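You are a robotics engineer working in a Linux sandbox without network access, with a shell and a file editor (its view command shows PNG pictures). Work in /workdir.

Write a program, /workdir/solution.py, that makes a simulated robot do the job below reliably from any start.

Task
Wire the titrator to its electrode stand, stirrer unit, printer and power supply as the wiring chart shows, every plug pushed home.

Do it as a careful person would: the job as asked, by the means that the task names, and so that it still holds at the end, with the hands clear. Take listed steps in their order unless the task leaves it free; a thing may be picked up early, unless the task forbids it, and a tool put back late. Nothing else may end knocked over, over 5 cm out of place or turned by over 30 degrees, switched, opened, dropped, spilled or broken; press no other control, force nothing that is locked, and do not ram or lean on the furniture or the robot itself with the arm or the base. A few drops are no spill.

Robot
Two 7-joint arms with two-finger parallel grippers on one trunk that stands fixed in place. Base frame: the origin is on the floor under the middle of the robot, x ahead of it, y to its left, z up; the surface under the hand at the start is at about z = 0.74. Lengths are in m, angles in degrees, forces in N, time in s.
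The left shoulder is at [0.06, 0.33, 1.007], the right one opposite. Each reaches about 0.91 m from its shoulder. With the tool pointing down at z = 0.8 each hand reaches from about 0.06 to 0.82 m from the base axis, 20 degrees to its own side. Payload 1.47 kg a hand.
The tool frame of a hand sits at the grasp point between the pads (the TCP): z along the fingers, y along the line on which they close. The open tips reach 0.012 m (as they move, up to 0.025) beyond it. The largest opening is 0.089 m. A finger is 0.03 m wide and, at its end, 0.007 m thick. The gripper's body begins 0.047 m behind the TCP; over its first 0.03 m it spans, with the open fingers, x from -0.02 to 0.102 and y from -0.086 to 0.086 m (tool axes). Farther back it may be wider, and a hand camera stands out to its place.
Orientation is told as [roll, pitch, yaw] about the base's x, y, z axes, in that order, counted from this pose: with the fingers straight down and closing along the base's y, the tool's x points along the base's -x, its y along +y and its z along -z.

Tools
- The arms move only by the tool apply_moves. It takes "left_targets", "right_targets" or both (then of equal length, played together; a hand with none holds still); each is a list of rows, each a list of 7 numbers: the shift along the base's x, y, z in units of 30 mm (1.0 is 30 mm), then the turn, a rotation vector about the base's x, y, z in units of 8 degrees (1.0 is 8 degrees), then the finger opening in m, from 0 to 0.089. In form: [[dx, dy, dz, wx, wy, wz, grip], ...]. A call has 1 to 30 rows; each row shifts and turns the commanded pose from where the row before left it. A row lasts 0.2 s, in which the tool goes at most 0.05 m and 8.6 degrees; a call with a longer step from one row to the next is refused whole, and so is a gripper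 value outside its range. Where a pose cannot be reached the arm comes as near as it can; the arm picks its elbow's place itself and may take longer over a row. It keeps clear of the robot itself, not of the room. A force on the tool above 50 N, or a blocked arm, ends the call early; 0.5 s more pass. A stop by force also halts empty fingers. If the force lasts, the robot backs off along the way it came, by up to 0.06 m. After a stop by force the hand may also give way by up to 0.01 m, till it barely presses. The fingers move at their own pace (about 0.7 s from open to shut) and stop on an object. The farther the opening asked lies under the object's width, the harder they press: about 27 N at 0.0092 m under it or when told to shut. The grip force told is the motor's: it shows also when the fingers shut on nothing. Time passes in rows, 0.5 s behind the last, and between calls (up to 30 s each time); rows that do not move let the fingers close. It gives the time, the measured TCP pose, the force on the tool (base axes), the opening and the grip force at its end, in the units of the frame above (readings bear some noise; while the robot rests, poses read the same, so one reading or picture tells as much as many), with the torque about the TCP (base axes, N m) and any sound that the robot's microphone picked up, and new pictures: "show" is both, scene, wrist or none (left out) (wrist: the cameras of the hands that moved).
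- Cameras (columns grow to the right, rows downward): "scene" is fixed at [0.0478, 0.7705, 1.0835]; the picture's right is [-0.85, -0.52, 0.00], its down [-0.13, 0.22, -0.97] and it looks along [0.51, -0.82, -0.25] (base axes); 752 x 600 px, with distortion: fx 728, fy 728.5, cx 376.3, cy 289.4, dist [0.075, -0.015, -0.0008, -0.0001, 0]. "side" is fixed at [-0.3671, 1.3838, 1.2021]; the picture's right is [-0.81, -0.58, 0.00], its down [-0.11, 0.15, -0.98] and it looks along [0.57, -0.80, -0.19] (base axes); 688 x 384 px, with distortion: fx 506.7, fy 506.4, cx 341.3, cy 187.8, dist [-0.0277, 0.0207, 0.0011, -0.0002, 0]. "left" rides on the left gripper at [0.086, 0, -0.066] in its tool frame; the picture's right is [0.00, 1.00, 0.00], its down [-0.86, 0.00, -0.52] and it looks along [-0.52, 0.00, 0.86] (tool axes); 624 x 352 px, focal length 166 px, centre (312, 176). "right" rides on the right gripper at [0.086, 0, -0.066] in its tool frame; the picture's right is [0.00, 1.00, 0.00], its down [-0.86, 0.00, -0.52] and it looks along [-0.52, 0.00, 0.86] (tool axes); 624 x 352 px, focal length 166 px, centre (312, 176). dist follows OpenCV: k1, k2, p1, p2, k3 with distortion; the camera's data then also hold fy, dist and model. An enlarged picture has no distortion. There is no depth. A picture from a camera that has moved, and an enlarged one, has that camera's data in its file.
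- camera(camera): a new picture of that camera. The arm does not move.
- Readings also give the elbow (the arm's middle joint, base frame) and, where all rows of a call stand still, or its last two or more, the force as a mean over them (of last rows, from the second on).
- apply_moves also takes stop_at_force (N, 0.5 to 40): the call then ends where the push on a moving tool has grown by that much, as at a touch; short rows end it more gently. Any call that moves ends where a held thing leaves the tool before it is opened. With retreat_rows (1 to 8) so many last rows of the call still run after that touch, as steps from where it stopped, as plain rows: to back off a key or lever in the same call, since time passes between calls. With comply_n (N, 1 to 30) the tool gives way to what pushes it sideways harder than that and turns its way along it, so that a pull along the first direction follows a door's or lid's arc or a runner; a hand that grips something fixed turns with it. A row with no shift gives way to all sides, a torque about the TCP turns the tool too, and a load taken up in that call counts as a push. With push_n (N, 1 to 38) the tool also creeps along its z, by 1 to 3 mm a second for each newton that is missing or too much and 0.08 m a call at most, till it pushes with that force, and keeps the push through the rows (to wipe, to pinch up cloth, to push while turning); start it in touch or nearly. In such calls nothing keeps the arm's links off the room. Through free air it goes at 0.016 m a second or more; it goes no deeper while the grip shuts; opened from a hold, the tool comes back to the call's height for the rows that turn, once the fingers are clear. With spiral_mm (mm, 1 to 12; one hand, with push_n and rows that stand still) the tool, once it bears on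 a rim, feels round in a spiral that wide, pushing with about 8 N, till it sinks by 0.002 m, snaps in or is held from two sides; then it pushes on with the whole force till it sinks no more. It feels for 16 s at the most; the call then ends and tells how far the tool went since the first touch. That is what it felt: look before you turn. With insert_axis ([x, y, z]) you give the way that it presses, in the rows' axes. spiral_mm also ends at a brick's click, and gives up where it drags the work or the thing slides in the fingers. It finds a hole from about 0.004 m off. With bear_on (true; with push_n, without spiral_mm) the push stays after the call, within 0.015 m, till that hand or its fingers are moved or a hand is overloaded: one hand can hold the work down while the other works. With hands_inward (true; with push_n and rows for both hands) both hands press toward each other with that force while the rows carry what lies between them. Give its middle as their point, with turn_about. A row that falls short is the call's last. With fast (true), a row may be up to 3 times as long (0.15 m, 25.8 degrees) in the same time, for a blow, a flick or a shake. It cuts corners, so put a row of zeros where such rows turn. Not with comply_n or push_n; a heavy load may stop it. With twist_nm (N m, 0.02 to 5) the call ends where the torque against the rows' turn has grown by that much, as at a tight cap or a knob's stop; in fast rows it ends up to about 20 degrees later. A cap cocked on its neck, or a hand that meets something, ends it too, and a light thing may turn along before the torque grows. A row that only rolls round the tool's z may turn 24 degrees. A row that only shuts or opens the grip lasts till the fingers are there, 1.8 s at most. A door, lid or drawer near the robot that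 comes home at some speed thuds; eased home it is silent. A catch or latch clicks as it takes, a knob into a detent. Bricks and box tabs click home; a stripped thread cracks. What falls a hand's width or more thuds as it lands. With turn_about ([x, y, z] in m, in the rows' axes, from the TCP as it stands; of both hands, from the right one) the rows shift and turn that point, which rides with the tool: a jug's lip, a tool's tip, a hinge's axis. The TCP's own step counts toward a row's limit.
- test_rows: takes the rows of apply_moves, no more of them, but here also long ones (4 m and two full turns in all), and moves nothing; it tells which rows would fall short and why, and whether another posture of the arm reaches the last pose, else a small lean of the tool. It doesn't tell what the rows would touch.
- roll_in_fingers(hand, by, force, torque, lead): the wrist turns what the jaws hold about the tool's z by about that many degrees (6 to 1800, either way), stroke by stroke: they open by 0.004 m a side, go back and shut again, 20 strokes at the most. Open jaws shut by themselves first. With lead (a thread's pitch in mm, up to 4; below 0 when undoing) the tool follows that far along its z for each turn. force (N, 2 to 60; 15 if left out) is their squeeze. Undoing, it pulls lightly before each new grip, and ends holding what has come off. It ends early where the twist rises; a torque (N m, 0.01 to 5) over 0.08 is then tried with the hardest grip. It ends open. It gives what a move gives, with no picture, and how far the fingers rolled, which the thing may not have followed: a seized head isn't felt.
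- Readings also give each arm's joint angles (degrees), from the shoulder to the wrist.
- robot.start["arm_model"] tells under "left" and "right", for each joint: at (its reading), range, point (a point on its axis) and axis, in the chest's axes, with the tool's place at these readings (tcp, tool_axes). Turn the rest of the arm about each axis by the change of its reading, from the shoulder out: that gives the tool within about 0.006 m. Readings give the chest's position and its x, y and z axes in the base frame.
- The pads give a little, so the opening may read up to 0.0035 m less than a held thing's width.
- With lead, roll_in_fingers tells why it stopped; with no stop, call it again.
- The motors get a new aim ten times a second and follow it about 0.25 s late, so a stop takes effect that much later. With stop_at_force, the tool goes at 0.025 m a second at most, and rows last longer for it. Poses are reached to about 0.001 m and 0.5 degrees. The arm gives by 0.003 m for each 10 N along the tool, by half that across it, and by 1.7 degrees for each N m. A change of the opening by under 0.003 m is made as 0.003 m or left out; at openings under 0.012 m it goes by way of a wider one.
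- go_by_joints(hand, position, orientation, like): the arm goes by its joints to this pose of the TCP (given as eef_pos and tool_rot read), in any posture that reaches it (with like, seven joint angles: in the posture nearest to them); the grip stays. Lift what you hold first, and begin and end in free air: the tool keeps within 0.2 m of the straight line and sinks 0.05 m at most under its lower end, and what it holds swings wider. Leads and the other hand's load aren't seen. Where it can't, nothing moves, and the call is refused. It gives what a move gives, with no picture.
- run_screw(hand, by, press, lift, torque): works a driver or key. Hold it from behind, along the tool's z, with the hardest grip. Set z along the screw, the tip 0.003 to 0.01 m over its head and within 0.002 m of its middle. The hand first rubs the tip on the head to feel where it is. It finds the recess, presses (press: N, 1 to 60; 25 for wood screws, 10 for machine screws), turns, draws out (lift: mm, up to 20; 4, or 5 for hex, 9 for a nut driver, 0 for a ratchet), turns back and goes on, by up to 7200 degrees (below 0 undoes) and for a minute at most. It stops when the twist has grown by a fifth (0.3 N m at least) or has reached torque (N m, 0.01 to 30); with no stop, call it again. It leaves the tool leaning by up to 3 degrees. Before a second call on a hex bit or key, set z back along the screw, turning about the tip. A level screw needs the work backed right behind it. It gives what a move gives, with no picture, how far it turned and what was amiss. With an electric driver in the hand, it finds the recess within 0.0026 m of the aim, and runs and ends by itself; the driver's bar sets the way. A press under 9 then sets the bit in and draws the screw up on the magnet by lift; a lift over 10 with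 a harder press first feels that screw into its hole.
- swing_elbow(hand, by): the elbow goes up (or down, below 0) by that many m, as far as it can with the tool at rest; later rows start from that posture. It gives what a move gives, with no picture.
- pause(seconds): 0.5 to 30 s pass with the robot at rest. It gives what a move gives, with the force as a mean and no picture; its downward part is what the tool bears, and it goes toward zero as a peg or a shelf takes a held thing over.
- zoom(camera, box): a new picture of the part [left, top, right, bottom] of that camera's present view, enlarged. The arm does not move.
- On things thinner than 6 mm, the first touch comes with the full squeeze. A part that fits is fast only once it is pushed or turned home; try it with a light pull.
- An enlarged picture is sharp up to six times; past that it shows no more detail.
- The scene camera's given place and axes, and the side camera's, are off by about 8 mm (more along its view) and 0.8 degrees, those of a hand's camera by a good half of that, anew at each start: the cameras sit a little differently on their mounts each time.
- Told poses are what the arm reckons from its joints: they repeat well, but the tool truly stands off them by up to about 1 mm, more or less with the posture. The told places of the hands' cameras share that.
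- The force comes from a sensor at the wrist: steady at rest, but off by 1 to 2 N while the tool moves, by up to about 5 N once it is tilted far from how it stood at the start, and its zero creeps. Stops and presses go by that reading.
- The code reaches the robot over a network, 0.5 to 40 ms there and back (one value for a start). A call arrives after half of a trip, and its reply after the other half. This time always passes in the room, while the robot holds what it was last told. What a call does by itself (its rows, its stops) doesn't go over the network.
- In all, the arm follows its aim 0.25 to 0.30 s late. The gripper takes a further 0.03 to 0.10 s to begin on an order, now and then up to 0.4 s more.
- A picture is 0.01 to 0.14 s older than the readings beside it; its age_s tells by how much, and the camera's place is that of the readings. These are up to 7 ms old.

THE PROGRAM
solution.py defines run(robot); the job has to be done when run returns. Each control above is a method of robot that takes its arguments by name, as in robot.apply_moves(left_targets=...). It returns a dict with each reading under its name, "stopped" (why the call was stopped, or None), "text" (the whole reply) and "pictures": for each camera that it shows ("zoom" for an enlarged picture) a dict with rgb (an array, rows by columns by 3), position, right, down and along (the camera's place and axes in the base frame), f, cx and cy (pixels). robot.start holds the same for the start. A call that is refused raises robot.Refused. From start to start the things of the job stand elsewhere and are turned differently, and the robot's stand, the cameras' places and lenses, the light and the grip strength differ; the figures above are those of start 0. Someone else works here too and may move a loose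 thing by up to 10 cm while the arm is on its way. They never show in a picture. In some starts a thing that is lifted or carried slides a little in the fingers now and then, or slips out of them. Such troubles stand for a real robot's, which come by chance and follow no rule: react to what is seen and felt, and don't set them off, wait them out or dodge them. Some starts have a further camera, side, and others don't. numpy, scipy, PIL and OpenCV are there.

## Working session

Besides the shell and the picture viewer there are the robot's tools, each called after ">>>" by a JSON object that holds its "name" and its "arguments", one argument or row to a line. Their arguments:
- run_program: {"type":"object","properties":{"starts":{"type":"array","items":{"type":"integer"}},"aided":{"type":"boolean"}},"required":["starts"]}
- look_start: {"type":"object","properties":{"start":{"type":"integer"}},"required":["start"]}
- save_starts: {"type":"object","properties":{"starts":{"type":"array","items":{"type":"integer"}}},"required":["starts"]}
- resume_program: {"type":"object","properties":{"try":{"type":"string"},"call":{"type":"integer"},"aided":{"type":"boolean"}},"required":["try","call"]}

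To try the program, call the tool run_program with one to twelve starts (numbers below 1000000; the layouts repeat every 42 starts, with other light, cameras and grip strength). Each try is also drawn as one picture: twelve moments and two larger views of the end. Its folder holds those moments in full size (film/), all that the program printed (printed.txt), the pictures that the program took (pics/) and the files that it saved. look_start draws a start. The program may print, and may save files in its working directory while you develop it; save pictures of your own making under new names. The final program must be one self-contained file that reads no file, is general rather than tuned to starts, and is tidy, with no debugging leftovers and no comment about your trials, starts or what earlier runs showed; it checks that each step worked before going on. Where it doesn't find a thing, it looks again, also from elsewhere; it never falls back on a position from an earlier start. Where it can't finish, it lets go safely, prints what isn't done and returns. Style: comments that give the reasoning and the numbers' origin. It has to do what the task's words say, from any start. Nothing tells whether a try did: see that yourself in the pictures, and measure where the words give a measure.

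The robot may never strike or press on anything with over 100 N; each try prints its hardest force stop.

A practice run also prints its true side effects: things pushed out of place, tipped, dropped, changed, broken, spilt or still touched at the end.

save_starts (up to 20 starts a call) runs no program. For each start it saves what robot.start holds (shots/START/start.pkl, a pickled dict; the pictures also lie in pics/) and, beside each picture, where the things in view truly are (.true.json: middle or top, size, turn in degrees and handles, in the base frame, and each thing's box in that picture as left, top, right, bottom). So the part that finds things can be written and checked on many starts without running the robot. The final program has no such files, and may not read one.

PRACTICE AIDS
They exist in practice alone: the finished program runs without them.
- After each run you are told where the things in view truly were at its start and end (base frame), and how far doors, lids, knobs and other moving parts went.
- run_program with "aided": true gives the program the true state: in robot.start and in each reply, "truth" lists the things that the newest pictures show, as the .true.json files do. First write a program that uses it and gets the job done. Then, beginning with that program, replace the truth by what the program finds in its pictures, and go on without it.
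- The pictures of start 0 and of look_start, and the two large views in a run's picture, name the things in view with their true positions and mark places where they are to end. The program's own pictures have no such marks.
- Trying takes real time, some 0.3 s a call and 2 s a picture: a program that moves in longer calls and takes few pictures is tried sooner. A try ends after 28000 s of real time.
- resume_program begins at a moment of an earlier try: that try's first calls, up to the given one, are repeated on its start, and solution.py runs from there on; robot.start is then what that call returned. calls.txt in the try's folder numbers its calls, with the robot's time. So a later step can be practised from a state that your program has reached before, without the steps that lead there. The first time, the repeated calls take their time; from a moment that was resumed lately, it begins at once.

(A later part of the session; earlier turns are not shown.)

>>> {"name": "run_program", "arguments": {
  "starts": [244,245,246,247,248,249,250,251,252,253,254,255],
  "aided": true
}}

```text
start 244: the program ran to its end; ended at 784 s after 415 calls; force stops 0; side effects: none; picture: runs/036_start244/film.png
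truly, at the start (base frame, m): red lead middle [0.371, -0.083, 0.742]; red plug middle [0.449, -0.006, 0.746], turned -59.0 degrees; red plug middle [0.48, -0.051, 0.746], turned -62.0 degrees; yellow lead middle [0.325, 0.119, 0.742]; yellow plug middle [0.402, 0.2, 0.746], turned -58.0 degrees; yellow plug middle [0.432, 0.153, 0.746], turned -58.0 degrees; blue lead middle [0.328, -0.391, 0.743]; blue plug middle [0.433, -0.365, 0.746], turned -89.0 degrees; blue plug middle [0.438, -0.423, 0.746], turned -94.0 degrees; black lead middle [0.347, -0.239, 0.742]; black plug middle [0.425, -0.182, 0.746], turned -74.0 degrees; black plug middle [0.47, -0.226, 0.746], turned -70.0 degrees; stirrer unit middle [0.616, 0.167, 0.779], turned -92.0 degrees; electrode stand middle [0.615, 0.303, 0.85], turned -76.0 degrees; titrator middle [0.61, -0.047, 0.821], turned -92.0 degrees; printer middle [0.631, -0.25, 0.787], turned -93.0 degrees
truly, at the end (base frame, m): red lead middle [0.423, 0.148, 0.758]; red plug middle [0.534, 0.283, 0.785], turned -75.0 degrees; red plug middle [0.531, 0.051, 0.785], turned -93.0 degrees; yellow lead middle [0.422, 0.091, 0.759]; yellow plug middle [0.532, 0.171, 0.785], turned -93.0 degrees; yellow plug middle [0.527, -0.025, 0.785], turned -93.0 degrees; blue lead middle [0.425, -0.192, 0.759]; blue plug middle [0.522, -0.101, 0.785], turned -92.0 degrees; blue plug middle [0.545, -0.246, 0.784], turned -92.0 degrees; black lead middle [0.426, -0.234, 0.756]; black plug middle [0.521, -0.139, 0.785], turned -92.0 degrees; black plug middle [0.532, -0.375, 0.785], turned -89.0 degrees; power supply middle [0.617, -0.373, 0.779], turned -89.0 degrees

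start 245: the program ran to its end; ended at 1351 s after 756 calls; force stops 0; side effects: none; picture: runs/036_start245/film.png
truly, at the start (base frame, m): red lead middle [0.462, -0.016, 0.742]; red plug middle [0.566, 0.026, 0.746], turned -83.0 degrees; red plug middle [0.573, -0.03, 0.746], turned -83.0 degrees; yellow lead middle [0.495, 0.125, 0.742]; yellow plug middle [0.567, 0.21, 0.746], turned -55.0 degrees; yellow plug middle [0.599, 0.164, 0.746], turned -55.0 degrees; blue lead middle [0.401, -0.222, 0.741]; blue plug middle [0.51, -0.209, 0.746], turned -100.0 degrees; blue plug middle [0.503, -0.266, 0.747], turned -97.0 degrees; black lead middle [0.485, -0.21, 0.742]; black plug middle [0.567, -0.137, 0.746], turned -63.0 degrees; black plug middle [0.593, -0.187, 0.746], turned -63.0 degrees
truly, at the end (base frame, m): red lead middle [0.543, 0.203, 0.762]; red plug middle [0.655, 0.33, 0.785], turned -90.0 degrees; red plug middle [0.645, 0.091, 0.785], turned -92.0 degrees; yellow lead middle [0.544, 0.139, 0.76]; yellow plug middle [0.641, 0.194, 0.785], turned -84.0 degrees; yellow plug middle [0.643, 0.015, 0.785], turned -92.0 degrees; blue lead middle [0.552, -0.187, 0.758]; blue plug middle [0.639, -0.061, 0.785], turned -92.0 degrees; blue plug middle [0.652, -0.205, 0.785], turned -90.0 degrees; black lead middle [0.542, -0.203, 0.758]; black plug middle [0.638, -0.099, 0.785], turned -91.0 degrees; black plug middle [0.648, -0.338, 0.785], turned -88.0 degrees

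start 246: the program ran to its end; ended at 627 s after 345 calls; force stops 0; side effects: none; picture: runs/036_start246/film.png
truly, at the start (base frame, m): red lead middle [0.35, 0.085, 0.742]; red plug middle [0.429, 0.165, 0.746], turned -59.0 degrees; red plug middle [0.458, 0.117, 0.746], turned -59.0 degrees; yellow lead middle [0.322, 0.325, 0.742]; yellow plug middle [0.421, 0.376, 0.746], turned -77.0 degrees; yellow plug middle [0.433, 0.322, 0.746], turned -77.0 degrees; blue lead middle [0.369, -0.205, 0.743]; blue plug middle [0.47, -0.163, 0.747], turned -81.0 degrees; blue plug middle [0.478, -0.217, 0.746], turned -81.0 degrees; black lead middle [0.374, -0.096, 0.743]; black plug middle [0.461, -0.031, 0.746], turned -65.0 degrees; black plug middle [0.485, -0.081, 0.746], turned -66.0 degrees; printer middle [0.638, -0.155, 0.787], turned -90.0 degrees; titrator middle [0.634, 0.04, 0.821], turned -90.0 degrees; power supply middle [0.598, -0.277, 0.779], turned -90.0 degrees; stirrer unit middle [0.596, 0.243, 0.779], turned -87.0 degrees
truly, at the end (base frame, m): red lead middle [0.436, 0.222, 0.761]; red plug middle [0.525, 0.375, 0.785], turned -88.0 degrees; red plug middle [0.551, 0.135, 0.785], turned -90.0 degrees; yellow lead middle [0.427, 0.183, 0.759]; yellow plug middle [0.512, 0.239, 0.785], turned -87.0 degrees; yellow plug middle [0.551, 0.059, 0.785], turned -90.0 degrees; blue lead middle [0.443, -0.082, 0.758]; blue plug middle [0.548, -0.017, 0.784], turned -89.0 degrees; blue plug middle [0.553, -0.154, 0.785], turned -91.0 degrees; black lead middle [0.426, -0.167, 0.758]; black plug middle [0.549, -0.055, 0.786], turned -89.0 degrees; black plug middle [0.513, -0.277, 0.785], turned -90.0 degrees; electrode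 stand middle [0.608, 0.377, 0.85], turned -89.0 degrees

start 247: the program ran to its end; ended at 960 s after 521 calls; force stops 0; side effects: none; picture: runs/036_start247/film.png
truly, at the start (base frame, m): red lead middle [0.43, 0.205, 0.743]; red plug middle [0.542, 0.196, 0.746], turned -108.0 degrees; red plug middle [0.524, 0.143, 0.746], turned -108.0 degrees; yellow lead middle [0.399, 0.3, 0.743]; yellow plug middle [0.508, 0.325, 0.746], turned -91.0 degrees; yellow plug middle [0.507, 0.269, 0.747], turned -92.0 degrees; blue lead middle [0.411, -0.189, 0.743]; blue plug middle [0.516, -0.156, 0.746], turned -88.0 degrees; blue plug middle [0.518, -0.211, 0.746], turned -88.0 degrees; black lead middle [0.421, -0.06, 0.743]; black plug middle [0.527, -0.025, 0.746], turned -88.0 degrees; black plug middle [0.528, -0.081, 0.746], turned -88.0 degrees; electrode stand middle [0.654, 0.38, 0.85], turned -86.0 degrees; stirrer unit middle [0.688, 0.255, 0.779], turned -90.0 degrees; printer middle [0.657, -0.149, 0.787], turned -89.0 degrees
truly, at the end (base frame, m): red lead middle [0.527, 0.19, 0.777]; red plug middle [0.571, 0.374, 0.785], turned -84.0 degrees; red plug middle [0.586, 0.144, 0.785], turned -91.0 degrees; yellow lead middle [0.493, 0.187, 0.764]; yellow plug middle [0.604, 0.255, 0.785], turned -90.0 degrees; yellow plug middle [0.584, 0.069, 0.785], turned -95.0 degrees; blue lead middle [0.494, -0.133, 0.781]; blue plug middle [0.581, -0.009, 0.785], turned -89.0 degrees; blue plug middle [0.571, -0.152, 0.784], turned -88.0 degrees; black lead middle [0.489, -0.137, 0.783]; black plug middle [0.58, -0.046, 0.785], turned -91.0 degrees; black plug middle [0.558, -0.288, 0.785], turned 89.0 degrees

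start 248: the program ran to its end; ended at 821 s after 439 calls; force stops 0; side effects: none; picture: runs/036_start248/film.png
truly, at the start (base frame, m): red lead middle [0.378, 0.02, 0.743]; red plug middle [0.464, 0.096, 0.746], turned -65.0 degrees; red plug middle [0.487, 0.045, 0.746], turned -65.0 degrees; yellow lead middle [0.454, 0.268, 0.742]; yellow plug middle [0.563, 0.292, 0.746], turned -92.0 degrees; yellow plug middle [0.561, 0.236, 0.746], turned -92.0 degrees; blue lead middle [0.371, -0.187, 0.744]; blue plug middle [0.48, -0.186, 0.746], turned -104.0 degrees; blue plug middle [0.468, -0.242, 0.746], turned -102.0 degrees; black lead middle [0.378, -0.075, 0.743]; black plug middle [0.489, -0.05, 0.747], turned -90.0 degrees; black plug middle [0.48, -0.104, 0.746], turned -95.0 degrees; stirrer unit middle [0.688, 0.255, 0.779], turned -90.0 degrees; electrode stand middle [0.663, 0.387, 0.85], turned -76.0 degrees; titrator middle [0.668, 0.042, 0.821], turned -96.0 degrees; printer middle [0.688, -0.155, 0.787], turned -90.0 degrees
truly, at the end (base frame, m): red lead middle [0.531, 0.219, 0.773]; red plug middle [0.595, 0.145, 0.785], turned -96.0 degrees; red plug middle [0.582, 0.367, 0.785], turned -76.0 degrees; yellow lead middle [0.487, 0.168, 0.757]; yellow plug middle [0.604, 0.255, 0.785], turned -90.0 degrees; yellow plug middle [0.587, 0.07, 0.785], turned -96.0 degrees; blue lead middle [0.493, -0.081, 0.76]; blue plug middle [0.577, -0.005, 0.785], turned -96.0 degrees; blue plug middle [0.603, -0.156, 0.785], turned -87.0 degrees; black lead middle [0.482, -0.149, 0.757]; black plug middle [0.573, -0.043, 0.785], turned -96.0 degrees; black plug middle [0.594, -0.277, 0.785], turned -91.0 degrees

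start 249: the program ran to its end; ended at 826 s after 451 calls; force stops 0; side effects: none; picture: runs/036_start249/film.png
truly, at the start (base frame, m): red lead middle [0.37, 0.092, 0.742]; red plug middle [0.463, 0.154, 0.746], turned -71.0 degrees; red plug middle [0.482, 0.102, 0.746], turned -71.0 degrees; yellow lead middle [0.391, 0.199, 0.747]; yellow plug middle [0.469, 0.274, 0.746], turned -52.0 degrees; yellow plug middle [0.504, 0.23, 0.746], turned -52.0 degrees; blue lead middle [0.355, -0.383, 0.742]; blue plug middle [0.448, -0.325, 0.746], turned -73.0 degrees; blue plug middle [0.465, -0.378, 0.746], turned -73.0 degrees; black lead middle [0.355, -0.169, 0.742]; black plug middle [0.446, -0.108, 0.746], turned -71.0 degrees; black plug middle [0.464, -0.161, 0.746], turned -71.0 degrees; printer middle [0.599, -0.198, 0.787], turned -93.0 degrees; power supply middle [0.602, -0.343, 0.779], turned -100.0 degrees; titrator middle [0.638, 0.0, 0.821], turned -90.0 degrees; stirrer unit middle [0.638, 0.205, 0.779], turned -90.0 degrees
truly, at the end (base frame, m): red lead middle [0.435, 0.217, 0.755]; red plug middle [0.526, 0.338, 0.785], turned -96.0 degrees; red plug middle [0.555, 0.095, 0.785], turned -90.0 degrees; yellow lead middle [0.469, 0.118, 0.768]; yellow plug middle [0.554, 0.205, 0.785], turned 91.0 degrees; yellow plug middle [0.555, 0.019, 0.785], turned -90.0 degrees; blue lead middle [0.424, -0.12, 0.756]; blue plug middle [0.553, -0.057, 0.785], turned -90.0 degrees; blue plug middle [0.513, -0.193, 0.784], turned -93.0 degrees; black lead middle [0.429, -0.193, 0.759]; black plug middle [0.553, -0.095, 0.785], turned -90.0 degrees; black plug middle [0.518, -0.329, 0.785], turned -100.0 degrees; power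 supply middle [0.603, -0.343, 0.779], turned -100.0 degrees; electrode stand middle [0.608, 0.329, 0.85], turned -96.0 degrees

start 250: the program ran to its end; ended at 1017 s after 549 calls; force stops 0; side effects: none; picture: runs/036_start250/film.png
truly, at the start (base frame, m): red lead middle [0.447, 0.089, 0.743]; red plug middle [0.556, 0.121, 0.746], turned -88.0 degrees; red plug middle [0.558, 0.065, 0.747], turned -90.0 degrees; yellow lead middle [0.448, 0.416, 0.742]; yellow plug middle [0.555, 0.384, 0.746], turned -121.0 degrees; yellow plug middle [0.526, 0.336, 0.746], turned -121.0 degrees; blue lead middle [0.446, -0.274, 0.742]; blue plug middle [0.541, -0.218, 0.746], turned -74.0 degrees; blue plug middle [0.556, -0.272, 0.746], turned -74.0 degrees; black lead middle [0.451, -0.006, 0.743]; black plug middle [0.561, -0.004, 0.746], turned -104.0 degrees; black plug middle [0.547, -0.058, 0.746], turned -104.0 degrees; electrode stand middle [0.714, 0.377, 0.85], turned -85.0 degrees; stirrer unit middle [0.738, 0.255, 0.779], turned -90.0 degrees; printer middle [0.738, -0.155, 0.787], turned -90.0 degrees; titrator middle [0.734, 0.047, 0.821], turned -88.0 degrees
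truly, at the end (base frame, m): red lead middle [0.538, 0.225, 0.757]; red plug middle [0.631, 0.369, 0.785], turned -84.0 degrees; red plug middle [0.654, 0.143, 0.785], turned -90.0 degrees; yellow lead middle [0.544, 0.182, 0.759]; yellow plug middle [0.654, 0.255, 0.785], turned -90.0 degrees; yellow plug middle [0.654, 0.067, 0.785], turned -92.0 degrees; blue lead middle [0.545, -0.088, 0.757]; blue plug middle [0.652, -0.011, 0.785], turned -86.0 degrees; blue plug middle [0.652, -0.155, 0.785], turned -90.0 degrees; black lead middle [0.544, -0.149, 0.758]; black plug middle [0.652, -0.047, 0.786], turned -90.0 degrees; black plug middle [0.648, -0.275, 0.785], turned -96.0 degrees

start 251: the program ran to its end; ended at 635 s after 338 calls; force stops 0; side effects: none; picture: runs/036_start251/film.png
truly, at the start (base frame, m): red lead middle [0.423, 0.175, 0.744]; red plug middle [0.525, 0.126, 0.746], turned -129.0 degrees; red plug middle [0.489, 0.087, 0.746], turned -124.0 degrees; yellow lead middle [0.421, 0.285, 0.742]; yellow plug middle [0.49, 0.373, 0.746], turned -54.0 degrees; yellow plug middle [0.525, 0.328, 0.746], turned -50.0 degrees; blue lead middle [0.421, -0.201, 0.742]; blue plug middle [0.528, -0.176, 0.746], turned -92.0 degrees; blue plug middle [0.526, -0.232, 0.746], turned -92.0 degrees; black lead middle [0.375, -0.004, 0.742]; black plug middle [0.484, -0.011, 0.746], turned -109.0 degrees; black plug middle [0.467, -0.064, 0.746], turned -109.0 degrees; printer middle [0.673, -0.204, 0.787], turned -91.0 degrees; stirrer unit middle [0.675, 0.193, 0.779], turned -91.0 degrees; power supply middle [0.653, -0.338, 0.779], turned -98.0 degrees; titrator middle [0.682, -0.006, 0.821], turned -89.0 degrees
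truly, at the end (base frame, m): red lead middle [0.493, 0.192, 0.757]; red plug middle [0.603, 0.33, 0.785], turned -90.0 degrees; red plug middle [0.596, 0.087, 0.785], turned -89.0 degrees; yellow lead middle [0.49, 0.131, 0.758]; yellow plug middle [0.591, 0.194, 0.785], turned -91.0 degrees; yellow plug middle [0.598, 0.011, 0.785], turned -89.0 degrees; blue lead middle [0.489, -0.165, 0.759]; blue plug middle [0.598, -0.066, 0.785], turned -87.0 degrees; blue plug middle [0.587, -0.203, 0.785], turned -91.0 degrees; black lead middle [0.485, -0.175, 0.759]; black plug middle [0.599, -0.103, 0.785], turned -89.0 degrees; black plug middle [0.569, -0.325, 0.785], turned -99.0 degrees

start 252: the program ran to its end; ended at 773 s after 396 calls; force stops 0; side effects: none; picture: runs/036_start252/film.png
truly, at the start (base frame, m): red lead middle [0.427, 0.01, 0.744]; red plug middle [0.532, 0.068, 0.747], turned -74.0 degrees; red plug middle [0.535, 0.003, 0.747], turned -76.0 degrees; yellow lead middle [0.477, 0.409, 0.742]; yellow plug middle [0.584, 0.378, 0.746], turned -121.0 degrees; yellow plug middle [0.556, 0.33, 0.746], turned -121.0 degrees; blue lead middle [0.457, -0.266, 0.742]; blue plug middle [0.563, -0.236, 0.746], turned -89.0 degrees; blue plug middle [0.564, -0.292, 0.746], turned -89.0 degrees; black lead middle [0.509, 0.022, 0.742]; black plug middle [0.616, -0.005, 0.746], turned -120.0 degrees; black plug middle [0.586, -0.056, 0.746], turned -114.0 degrees; stirrer unit middle [0.727, 0.2, 0.779], turned -94.0 degrees; titrator middle [0.735, -0.006, 0.821], turned -91.0 degrees; electrode stand middle [0.738, 0.33, 0.85], turned -90.0 degrees; printer middle [0.727, -0.208, 0.787], turned -96.0 degrees
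truly, at the end (base frame, m): red lead middle [0.549, 0.206, 0.759]; red plug middle [0.655, 0.33, 0.785], turned -89.0 degrees; red plug middle [0.653, 0.09, 0.785], turned -91.0 degrees; yellow lead middle [0.539, 0.116, 0.757]; yellow plug middle [0.644, 0.206, 0.785], turned -94.0 degrees; yellow plug middle [0.652, 0.014, 0.785], turned -91.0 degrees; blue lead middle [0.54, -0.125, 0.757]; blue plug middle [0.649, -0.062, 0.785], turned -90.0 degrees; blue plug middle [0.643, -0.199, 0.785], turned -96.0 degrees; black lead middle [0.526, -0.193, 0.758]; black plug middle [0.649, -0.1, 0.785], turned -91.0 degrees; black plug middle [0.613, -0.332, 0.785], turned -102.0 degrees

start 253: the program ran to its end; ended at 1305 s after 692 calls; force stops 0; side effects: none; picture: runs/036_start253/film.png
truly, at the start (base frame, m): red lead middle [0.4, 0.107, 0.744]; red plug middle [0.512, 0.107, 0.746], turned -102.0 degrees; red plug middle [0.501, 0.057, 0.747], turned -106.0 degrees; yellow lead middle [0.416, 0.334, 0.742]; yellow plug middle [0.509, 0.395, 0.746], turned -72.0 degrees; yellow plug middle [0.527, 0.342, 0.746], turned -72.0 degrees; blue lead middle [0.438, -0.113, 0.743]; blue plug middle [0.546, -0.14, 0.746], turned -125.0 degrees; blue plug middle [0.514, -0.186, 0.746], turned -125.0 degrees; black lead middle [0.388, -0.01, 0.742]; black plug middle [0.496, -0.029, 0.746], turned -114.0 degrees; black plug middle [0.473, -0.08, 0.746], turned -114.0 degrees; stirrer unit middle [0.68, 0.243, 0.779], turned -85.0 degrees; titrator middle [0.645, 0.045, 0.821], turned -91.0 degrees; electrode stand middle [0.688, 0.38, 0.85], turned -90.0 degrees; printer middle [0.672, -0.163, 0.787], turned -92.0 degrees
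truly, at the end (base frame, m): red lead middle [0.503, 0.244, 0.755]; red plug middle [0.605, 0.38, 0.785], turned -90.0 degrees; red plug middle [0.605, 0.136, 0.785], turned -90.0 degrees; yellow lead middle [0.493, 0.166, 0.769]; yellow plug middle [0.597, 0.236, 0.785], turned -85.0 degrees; yellow plug middle [0.605, 0.06, 0.785], turned -90.0 degrees; blue lead middle [0.487, -0.094, 0.757]; blue plug middle [0.603, -0.017, 0.785], turned -88.0 degrees; blue plug middle [0.587, -0.16, 0.785], turned -92.0 degrees; black lead middle [0.483, -0.14, 0.757]; black plug middle [0.604, -0.054, 0.785], turned -90.0 degrees; black plug middle [0.568, -0.282, 0.785], turned -108.0 degrees

start 254: the program ran to its end; ended at 798 s after 431 calls; force stops 0; side effects: none; picture: runs/036_start254/film.png
truly, at the start (base frame, m): red lead middle [0.31, -0.002, 0.742]; red plug middle [0.42, 0.021, 0.746], turned -93.0 degrees; red plug middle [0.417, -0.035, 0.746], turned -93.0 degrees; yellow lead middle [0.351, 0.205, 0.742]; yellow plug middle [0.455, 0.247, 0.746], turned -83.0 degrees; yellow plug middle [0.462, 0.191, 0.746], turned -83.0 degrees; blue lead middle [0.318, -0.395, 0.742]; blue plug middle [0.425, -0.371, 0.746], turned -92.0 degrees; blue plug middle [0.423, -0.427, 0.746], turned -92.0 degrees; black lead middle [0.294, -0.219, 0.742]; black plug middle [0.383, -0.153, 0.746], turned -68.0 degrees; black plug middle [0.404, -0.205, 0.746], turned -68.0 degrees; stirrer unit middle [0.58, 0.156, 0.779], turned -91.0 degrees; electrode stand middle [0.57, 0.276, 0.85], turned -87.0 degrees; titrator middle [0.564, -0.043, 0.821], turned -85.0 degrees; printer middle [0.573, -0.248, 0.787], turned -93.0 degrees
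truly, at the end (base frame, m): red lead middle [0.373, 0.155, 0.757]; red plug middle [0.487, 0.272, 0.785], turned -87.0 degrees; red plug middle [0.473, 0.045, 0.785], turned -85.0 degrees; yellow lead middle [0.377, 0.072, 0.758]; yellow plug middle [0.496, 0.158, 0.785], turned -91.0 degrees; yellow plug middle [0.479, -0.031, 0.785], turned -85.0 degrees; blue lead middle [0.378, -0.18, 0.757]; blue plug middle [0.483, -0.107, 0.785], turned -85.0 degrees; blue plug middle [0.488, -0.245, 0.785], turned -93.0 degrees; black lead middle [0.427, -0.296, 0.777]; black plug middle [0.487, -0.145, 0.785], turned -85.0 degrees; black plug middle [0.462, -0.378, 0.785], turned 178.0 degrees; power supply middle [0.548, -0.39, 0.779], turned -98.0 degrees; electrode stand middle [0.57, 0.276, 0.85], turned -87.0 degrees

start 255: the program ran to its end; ended at 993 s after 553 calls; force stops 0; side effects: none; picture: runs/036_start255/film.png
truly, at the start (base frame, m): red lead middle [0.35, 0.043, 0.743]; red plug middle [0.435, 0.116, 0.746], turned -63.0 degrees; red plug middle [0.461, 0.066, 0.746], turned -63.0 degrees; yellow lead middle [0.387, 0.504, 0.742]; yellow plug middle [0.499, 0.497, 0.746], turned -108.0 degrees; yellow plug middle [0.481, 0.444, 0.746], turned -108.0 degrees; blue lead middle [0.34, -0.135, 0.743]; blue plug middle [0.446, -0.166, 0.747], turned -121.0 degrees; blue plug middle [0.417, -0.213, 0.746], turned -121.0 degrees; black lead middle [0.352, -0.084, 0.744]; black plug middle [0.429, -0.005, 0.747], turned -61.0 degrees; black plug middle [0.459, -0.054, 0.746], turned -60.0 degrees; printer middle [0.606, -0.098, 0.787], turned -96.0 degrees; titrator middle [0.634, 0.103, 0.821], turned -92.0 degrees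; power supply middle [0.624, -0.232, 0.779], turned -90.0 degrees; stirrer unit middle [0.625, 0.307, 0.779], turned -82.0 degrees
truly, at the end (base frame, m): red lead middle [0.44, 0.304, 0.757]; red plug middle [0.542, 0.432, 0.785], turned -90.0 degrees; red plug middle [0.554, 0.201, 0.785], turned -92.0 degrees; yellow lead middle [0.435, 0.212, 0.757]; yellow plug middle [0.543, 0.295, 0.785], turned -82.0 degrees; yellow plug middle [0.55, 0.126, 0.785], turned -94.0 degrees; blue lead middle [0.435, -0.042, 0.758]; blue plug middle [0.546, 0.049, 0.785], turned -92.0 degrees; blue plug middle [0.521, -0.089, 0.785], turned -97.0 degrees; black lead middle [0.466, -0.12, 0.765]; black plug middle [0.539, -0.231, 0.785], turned -90.0 degrees; black plug middle [0.544, 0.01, 0.785], turned -89.0 degrees; electrode stand middle [0.625, 0.433, 0.85], turned -90.0 degrees
```

```bash
cd /workdir && python3 dev/ev.py 036 2>&1 | head -150
```

```text
036_start244 connects 11 calls 416 real 1629 home 2 3 2 1 1 1 2 1 | 
    entries 120:24,0,23(0/185) 184:12,0,30(0/46) 221:36,0,23(0/239) 366:12,0,30(0/17)
    [84] TROUBLE there is no room beside the red plug
    [110] TROUBLE there is no room beside the red plug
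    [174] TROUBLE there is no room beside the yellow plug
036_start245 connects 12 calls 757 real 2231 home 2 1 2 2 2 1 2 2 | 
    entries 31:12,0,30(0/12) 116:12,0,23(14/51) 192:12,0,30(0/23) 303:-24,0,23(2/137) 341:-24,0,30(0/124)
    [81] TROUBLE the red plug is out of reach
    [102] TROUBLE the red plug is out of reach
    [395] TROUBLE the blue plug is not home
    [414] TROUBLE the blue plug is not home
    [426] TROUBLE the blue plug is not where it was seen
    [441] TROUBLE the blue plug is not home
    [456] TROUBLE the blue plug is not home
    [471] TROUBLE the blue plug is not home
    [486] TROUBLE the blue plug is not home
    [501] TROUBLE the blue plug is not home
    [516] TROUBLE the blue plug is not home
    [531] TROUBLE the blue plug is not home
    [546] TROUBLE the blue plug is not home
    [561] TROUBLE the blue plug is not home
    [576] TROUBLE the blue plug is not home
    [591] TROUBLE the blue plug is not home
    [606] TROUBLE the blue plug is not home
    [621] TROUBLE the blue plug is not home
    [636] TROUBLE the blue plug is not home
    [647] TROUBLE the blue plug is not home
    [662] TROUBLE the blue plug is not home
    [673] TROUBLE the blue plug is not home
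    [700] TROUBLE the blue plug is not home
036_start246 connects 8 calls 346 real 1505 home 2 2 3 1 2 2 2 2 | 
    entries 146:24,0,30(0/100)
036_start247 connects 16 calls 522 real 1943 home 2 2 2 2 3 1 1 2 | 
    entries 105:0,-32,23(0/241) 148:24,0,30(6/190)
    [112] TROUBLE the fingers met something beside the yellow plug
    [138] TROUBLE there is no room beside the yellow plug
    [164] TROUBLE the yellow plug has slid in the fingers
    [340] TROUBLE there is no room beside the black plug
    [352] TROUBLE the black plug is not where it was seen
    [378] TROUBLE there is no room beside the black plug
    [389] TROUBLE the black plug is not home
    [408] TROUBLE the black plug lies badly
    [427] TROUBLE the black plug lies badly
036_start248 connects 12 calls 440 real 1737 home 2 2 2 2 2 2 2 1 | 
    entries 182:-12,0,30(0/45) 220:-24,0,30(0/248) 390:0,32,30(0/159)
    [380] TROUBLE the black plug lies badly
036_start249 connects 12 calls 452 real 1719 home 3 2 2 3 3 1 1 2 | 
    entries 31:36,0,30(0/245) 138:0,0,23(112/132) 186:24,0,30(0/129)
    [126] TROUBLE there is no room beside the yellow plug
    [155] TROUBLE the yellow plug is tilted in the fingers
    [176] TROUBLE the yellow plug is not squarely in the fingers
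    [314] TROUBLE there is no room beside the blue plug
036_start250 connects 15 calls 550 real 1908 home 2 1 2 2 2 2 2 1 | 
    entries 286:12,0,30(0/132) 322:36,0,30(0/234)
    [158] TROUBLE the red plug is out of reach
    [179] TROUBLE the red plug is out of reach
    [229] pushed False 44.44 slid 27.46
    [237] TROUBLE the red plug does not go home
    [380] TROUBLE the blue plug has slid in the fingers
036_start251 connects 8 calls 339 real 1511 home 2 1 2 1 2 1 2 2 | 
    entries 104:-24,0,23(3/164) 253:12,0,30(0/275)
036_start252 connects 10 calls 397 real 1648 home 2 1 2 1 2 2 1 3 | 
    entries 106:-36,0,30(0/227) 144:12,0,30(0/166) 255:0,-32,30(0/211)
    [277] TROUBLE the black plug has slid in the fingers
    [336] TROUBLE the black plug is out of reach
036_start253 connects 22 calls 693 real 2279 home 2 1 2 2 2 2 1 2 | 
    entries 173:-12,0,30(0/12) 207:24,0,30(4/262) 322:-12,0,30(6/90) 445:12,0,30(0/111) 483:0,-32,30(0/222)
    [155] pushed False 45.04 slid 59.37
    [163] TROUBLE the yellow plug does not go home
    [182] TROUBLE the yellow plug is not squarely in the fingers
    [197] TROUBLE the yellow plug has moved
    [255] TROUBLE the yellow plug lies badly
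    [274] TROUBLE the yellow plug is not squarely in the fingers
    [293] TROUBLE the yellow plug is not squarely in the fingers
    [312] TROUBLE the yellow plug lies badly
    [339] TROUBLE the yellow plug has slid in the fingers
    [360] TROUBLE there is no room beside the yellow plug
    [533] TROUBLE there is no room beside the yellow plug
    [559] TROUBLE there is no room beside the yellow plug
    [585] TROUBLE there is no room beside the yellow plug
    [611] TROUBLE there is no room beside the yellow plug
    [637] TROUBLE there is no room beside the yellow plug
036_start254 connects 11 calls 432 real 1742 home 2 2 2 1 1 2 0 1 | 
    entries 345:-48,0,30(47/216)
    [91] TROUBLE there is no room beside the red plug
    [272] TROUBLE there is no room beside the blue plug
    [335] TROUBLE the black plug has slid in the fingers
036_start255 connects 12 calls 554 real 1897 home 2 2 1 3 1 1 0 1 | 
    entries 58:24,0,30(0/128) 83:24,0,30(0/61) 184:-48,0,23(23/185)
    [351] TROUBLE there is no room beside the black plug
    [400] TROUBLE the black plug is not home
    [411] TROUBLE the black plug is not home
    [438] TROUBLE the black plug is not home
    [465] TROUBLE the black plug is not home
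    [492] TROUBLE the black plug is not home
```

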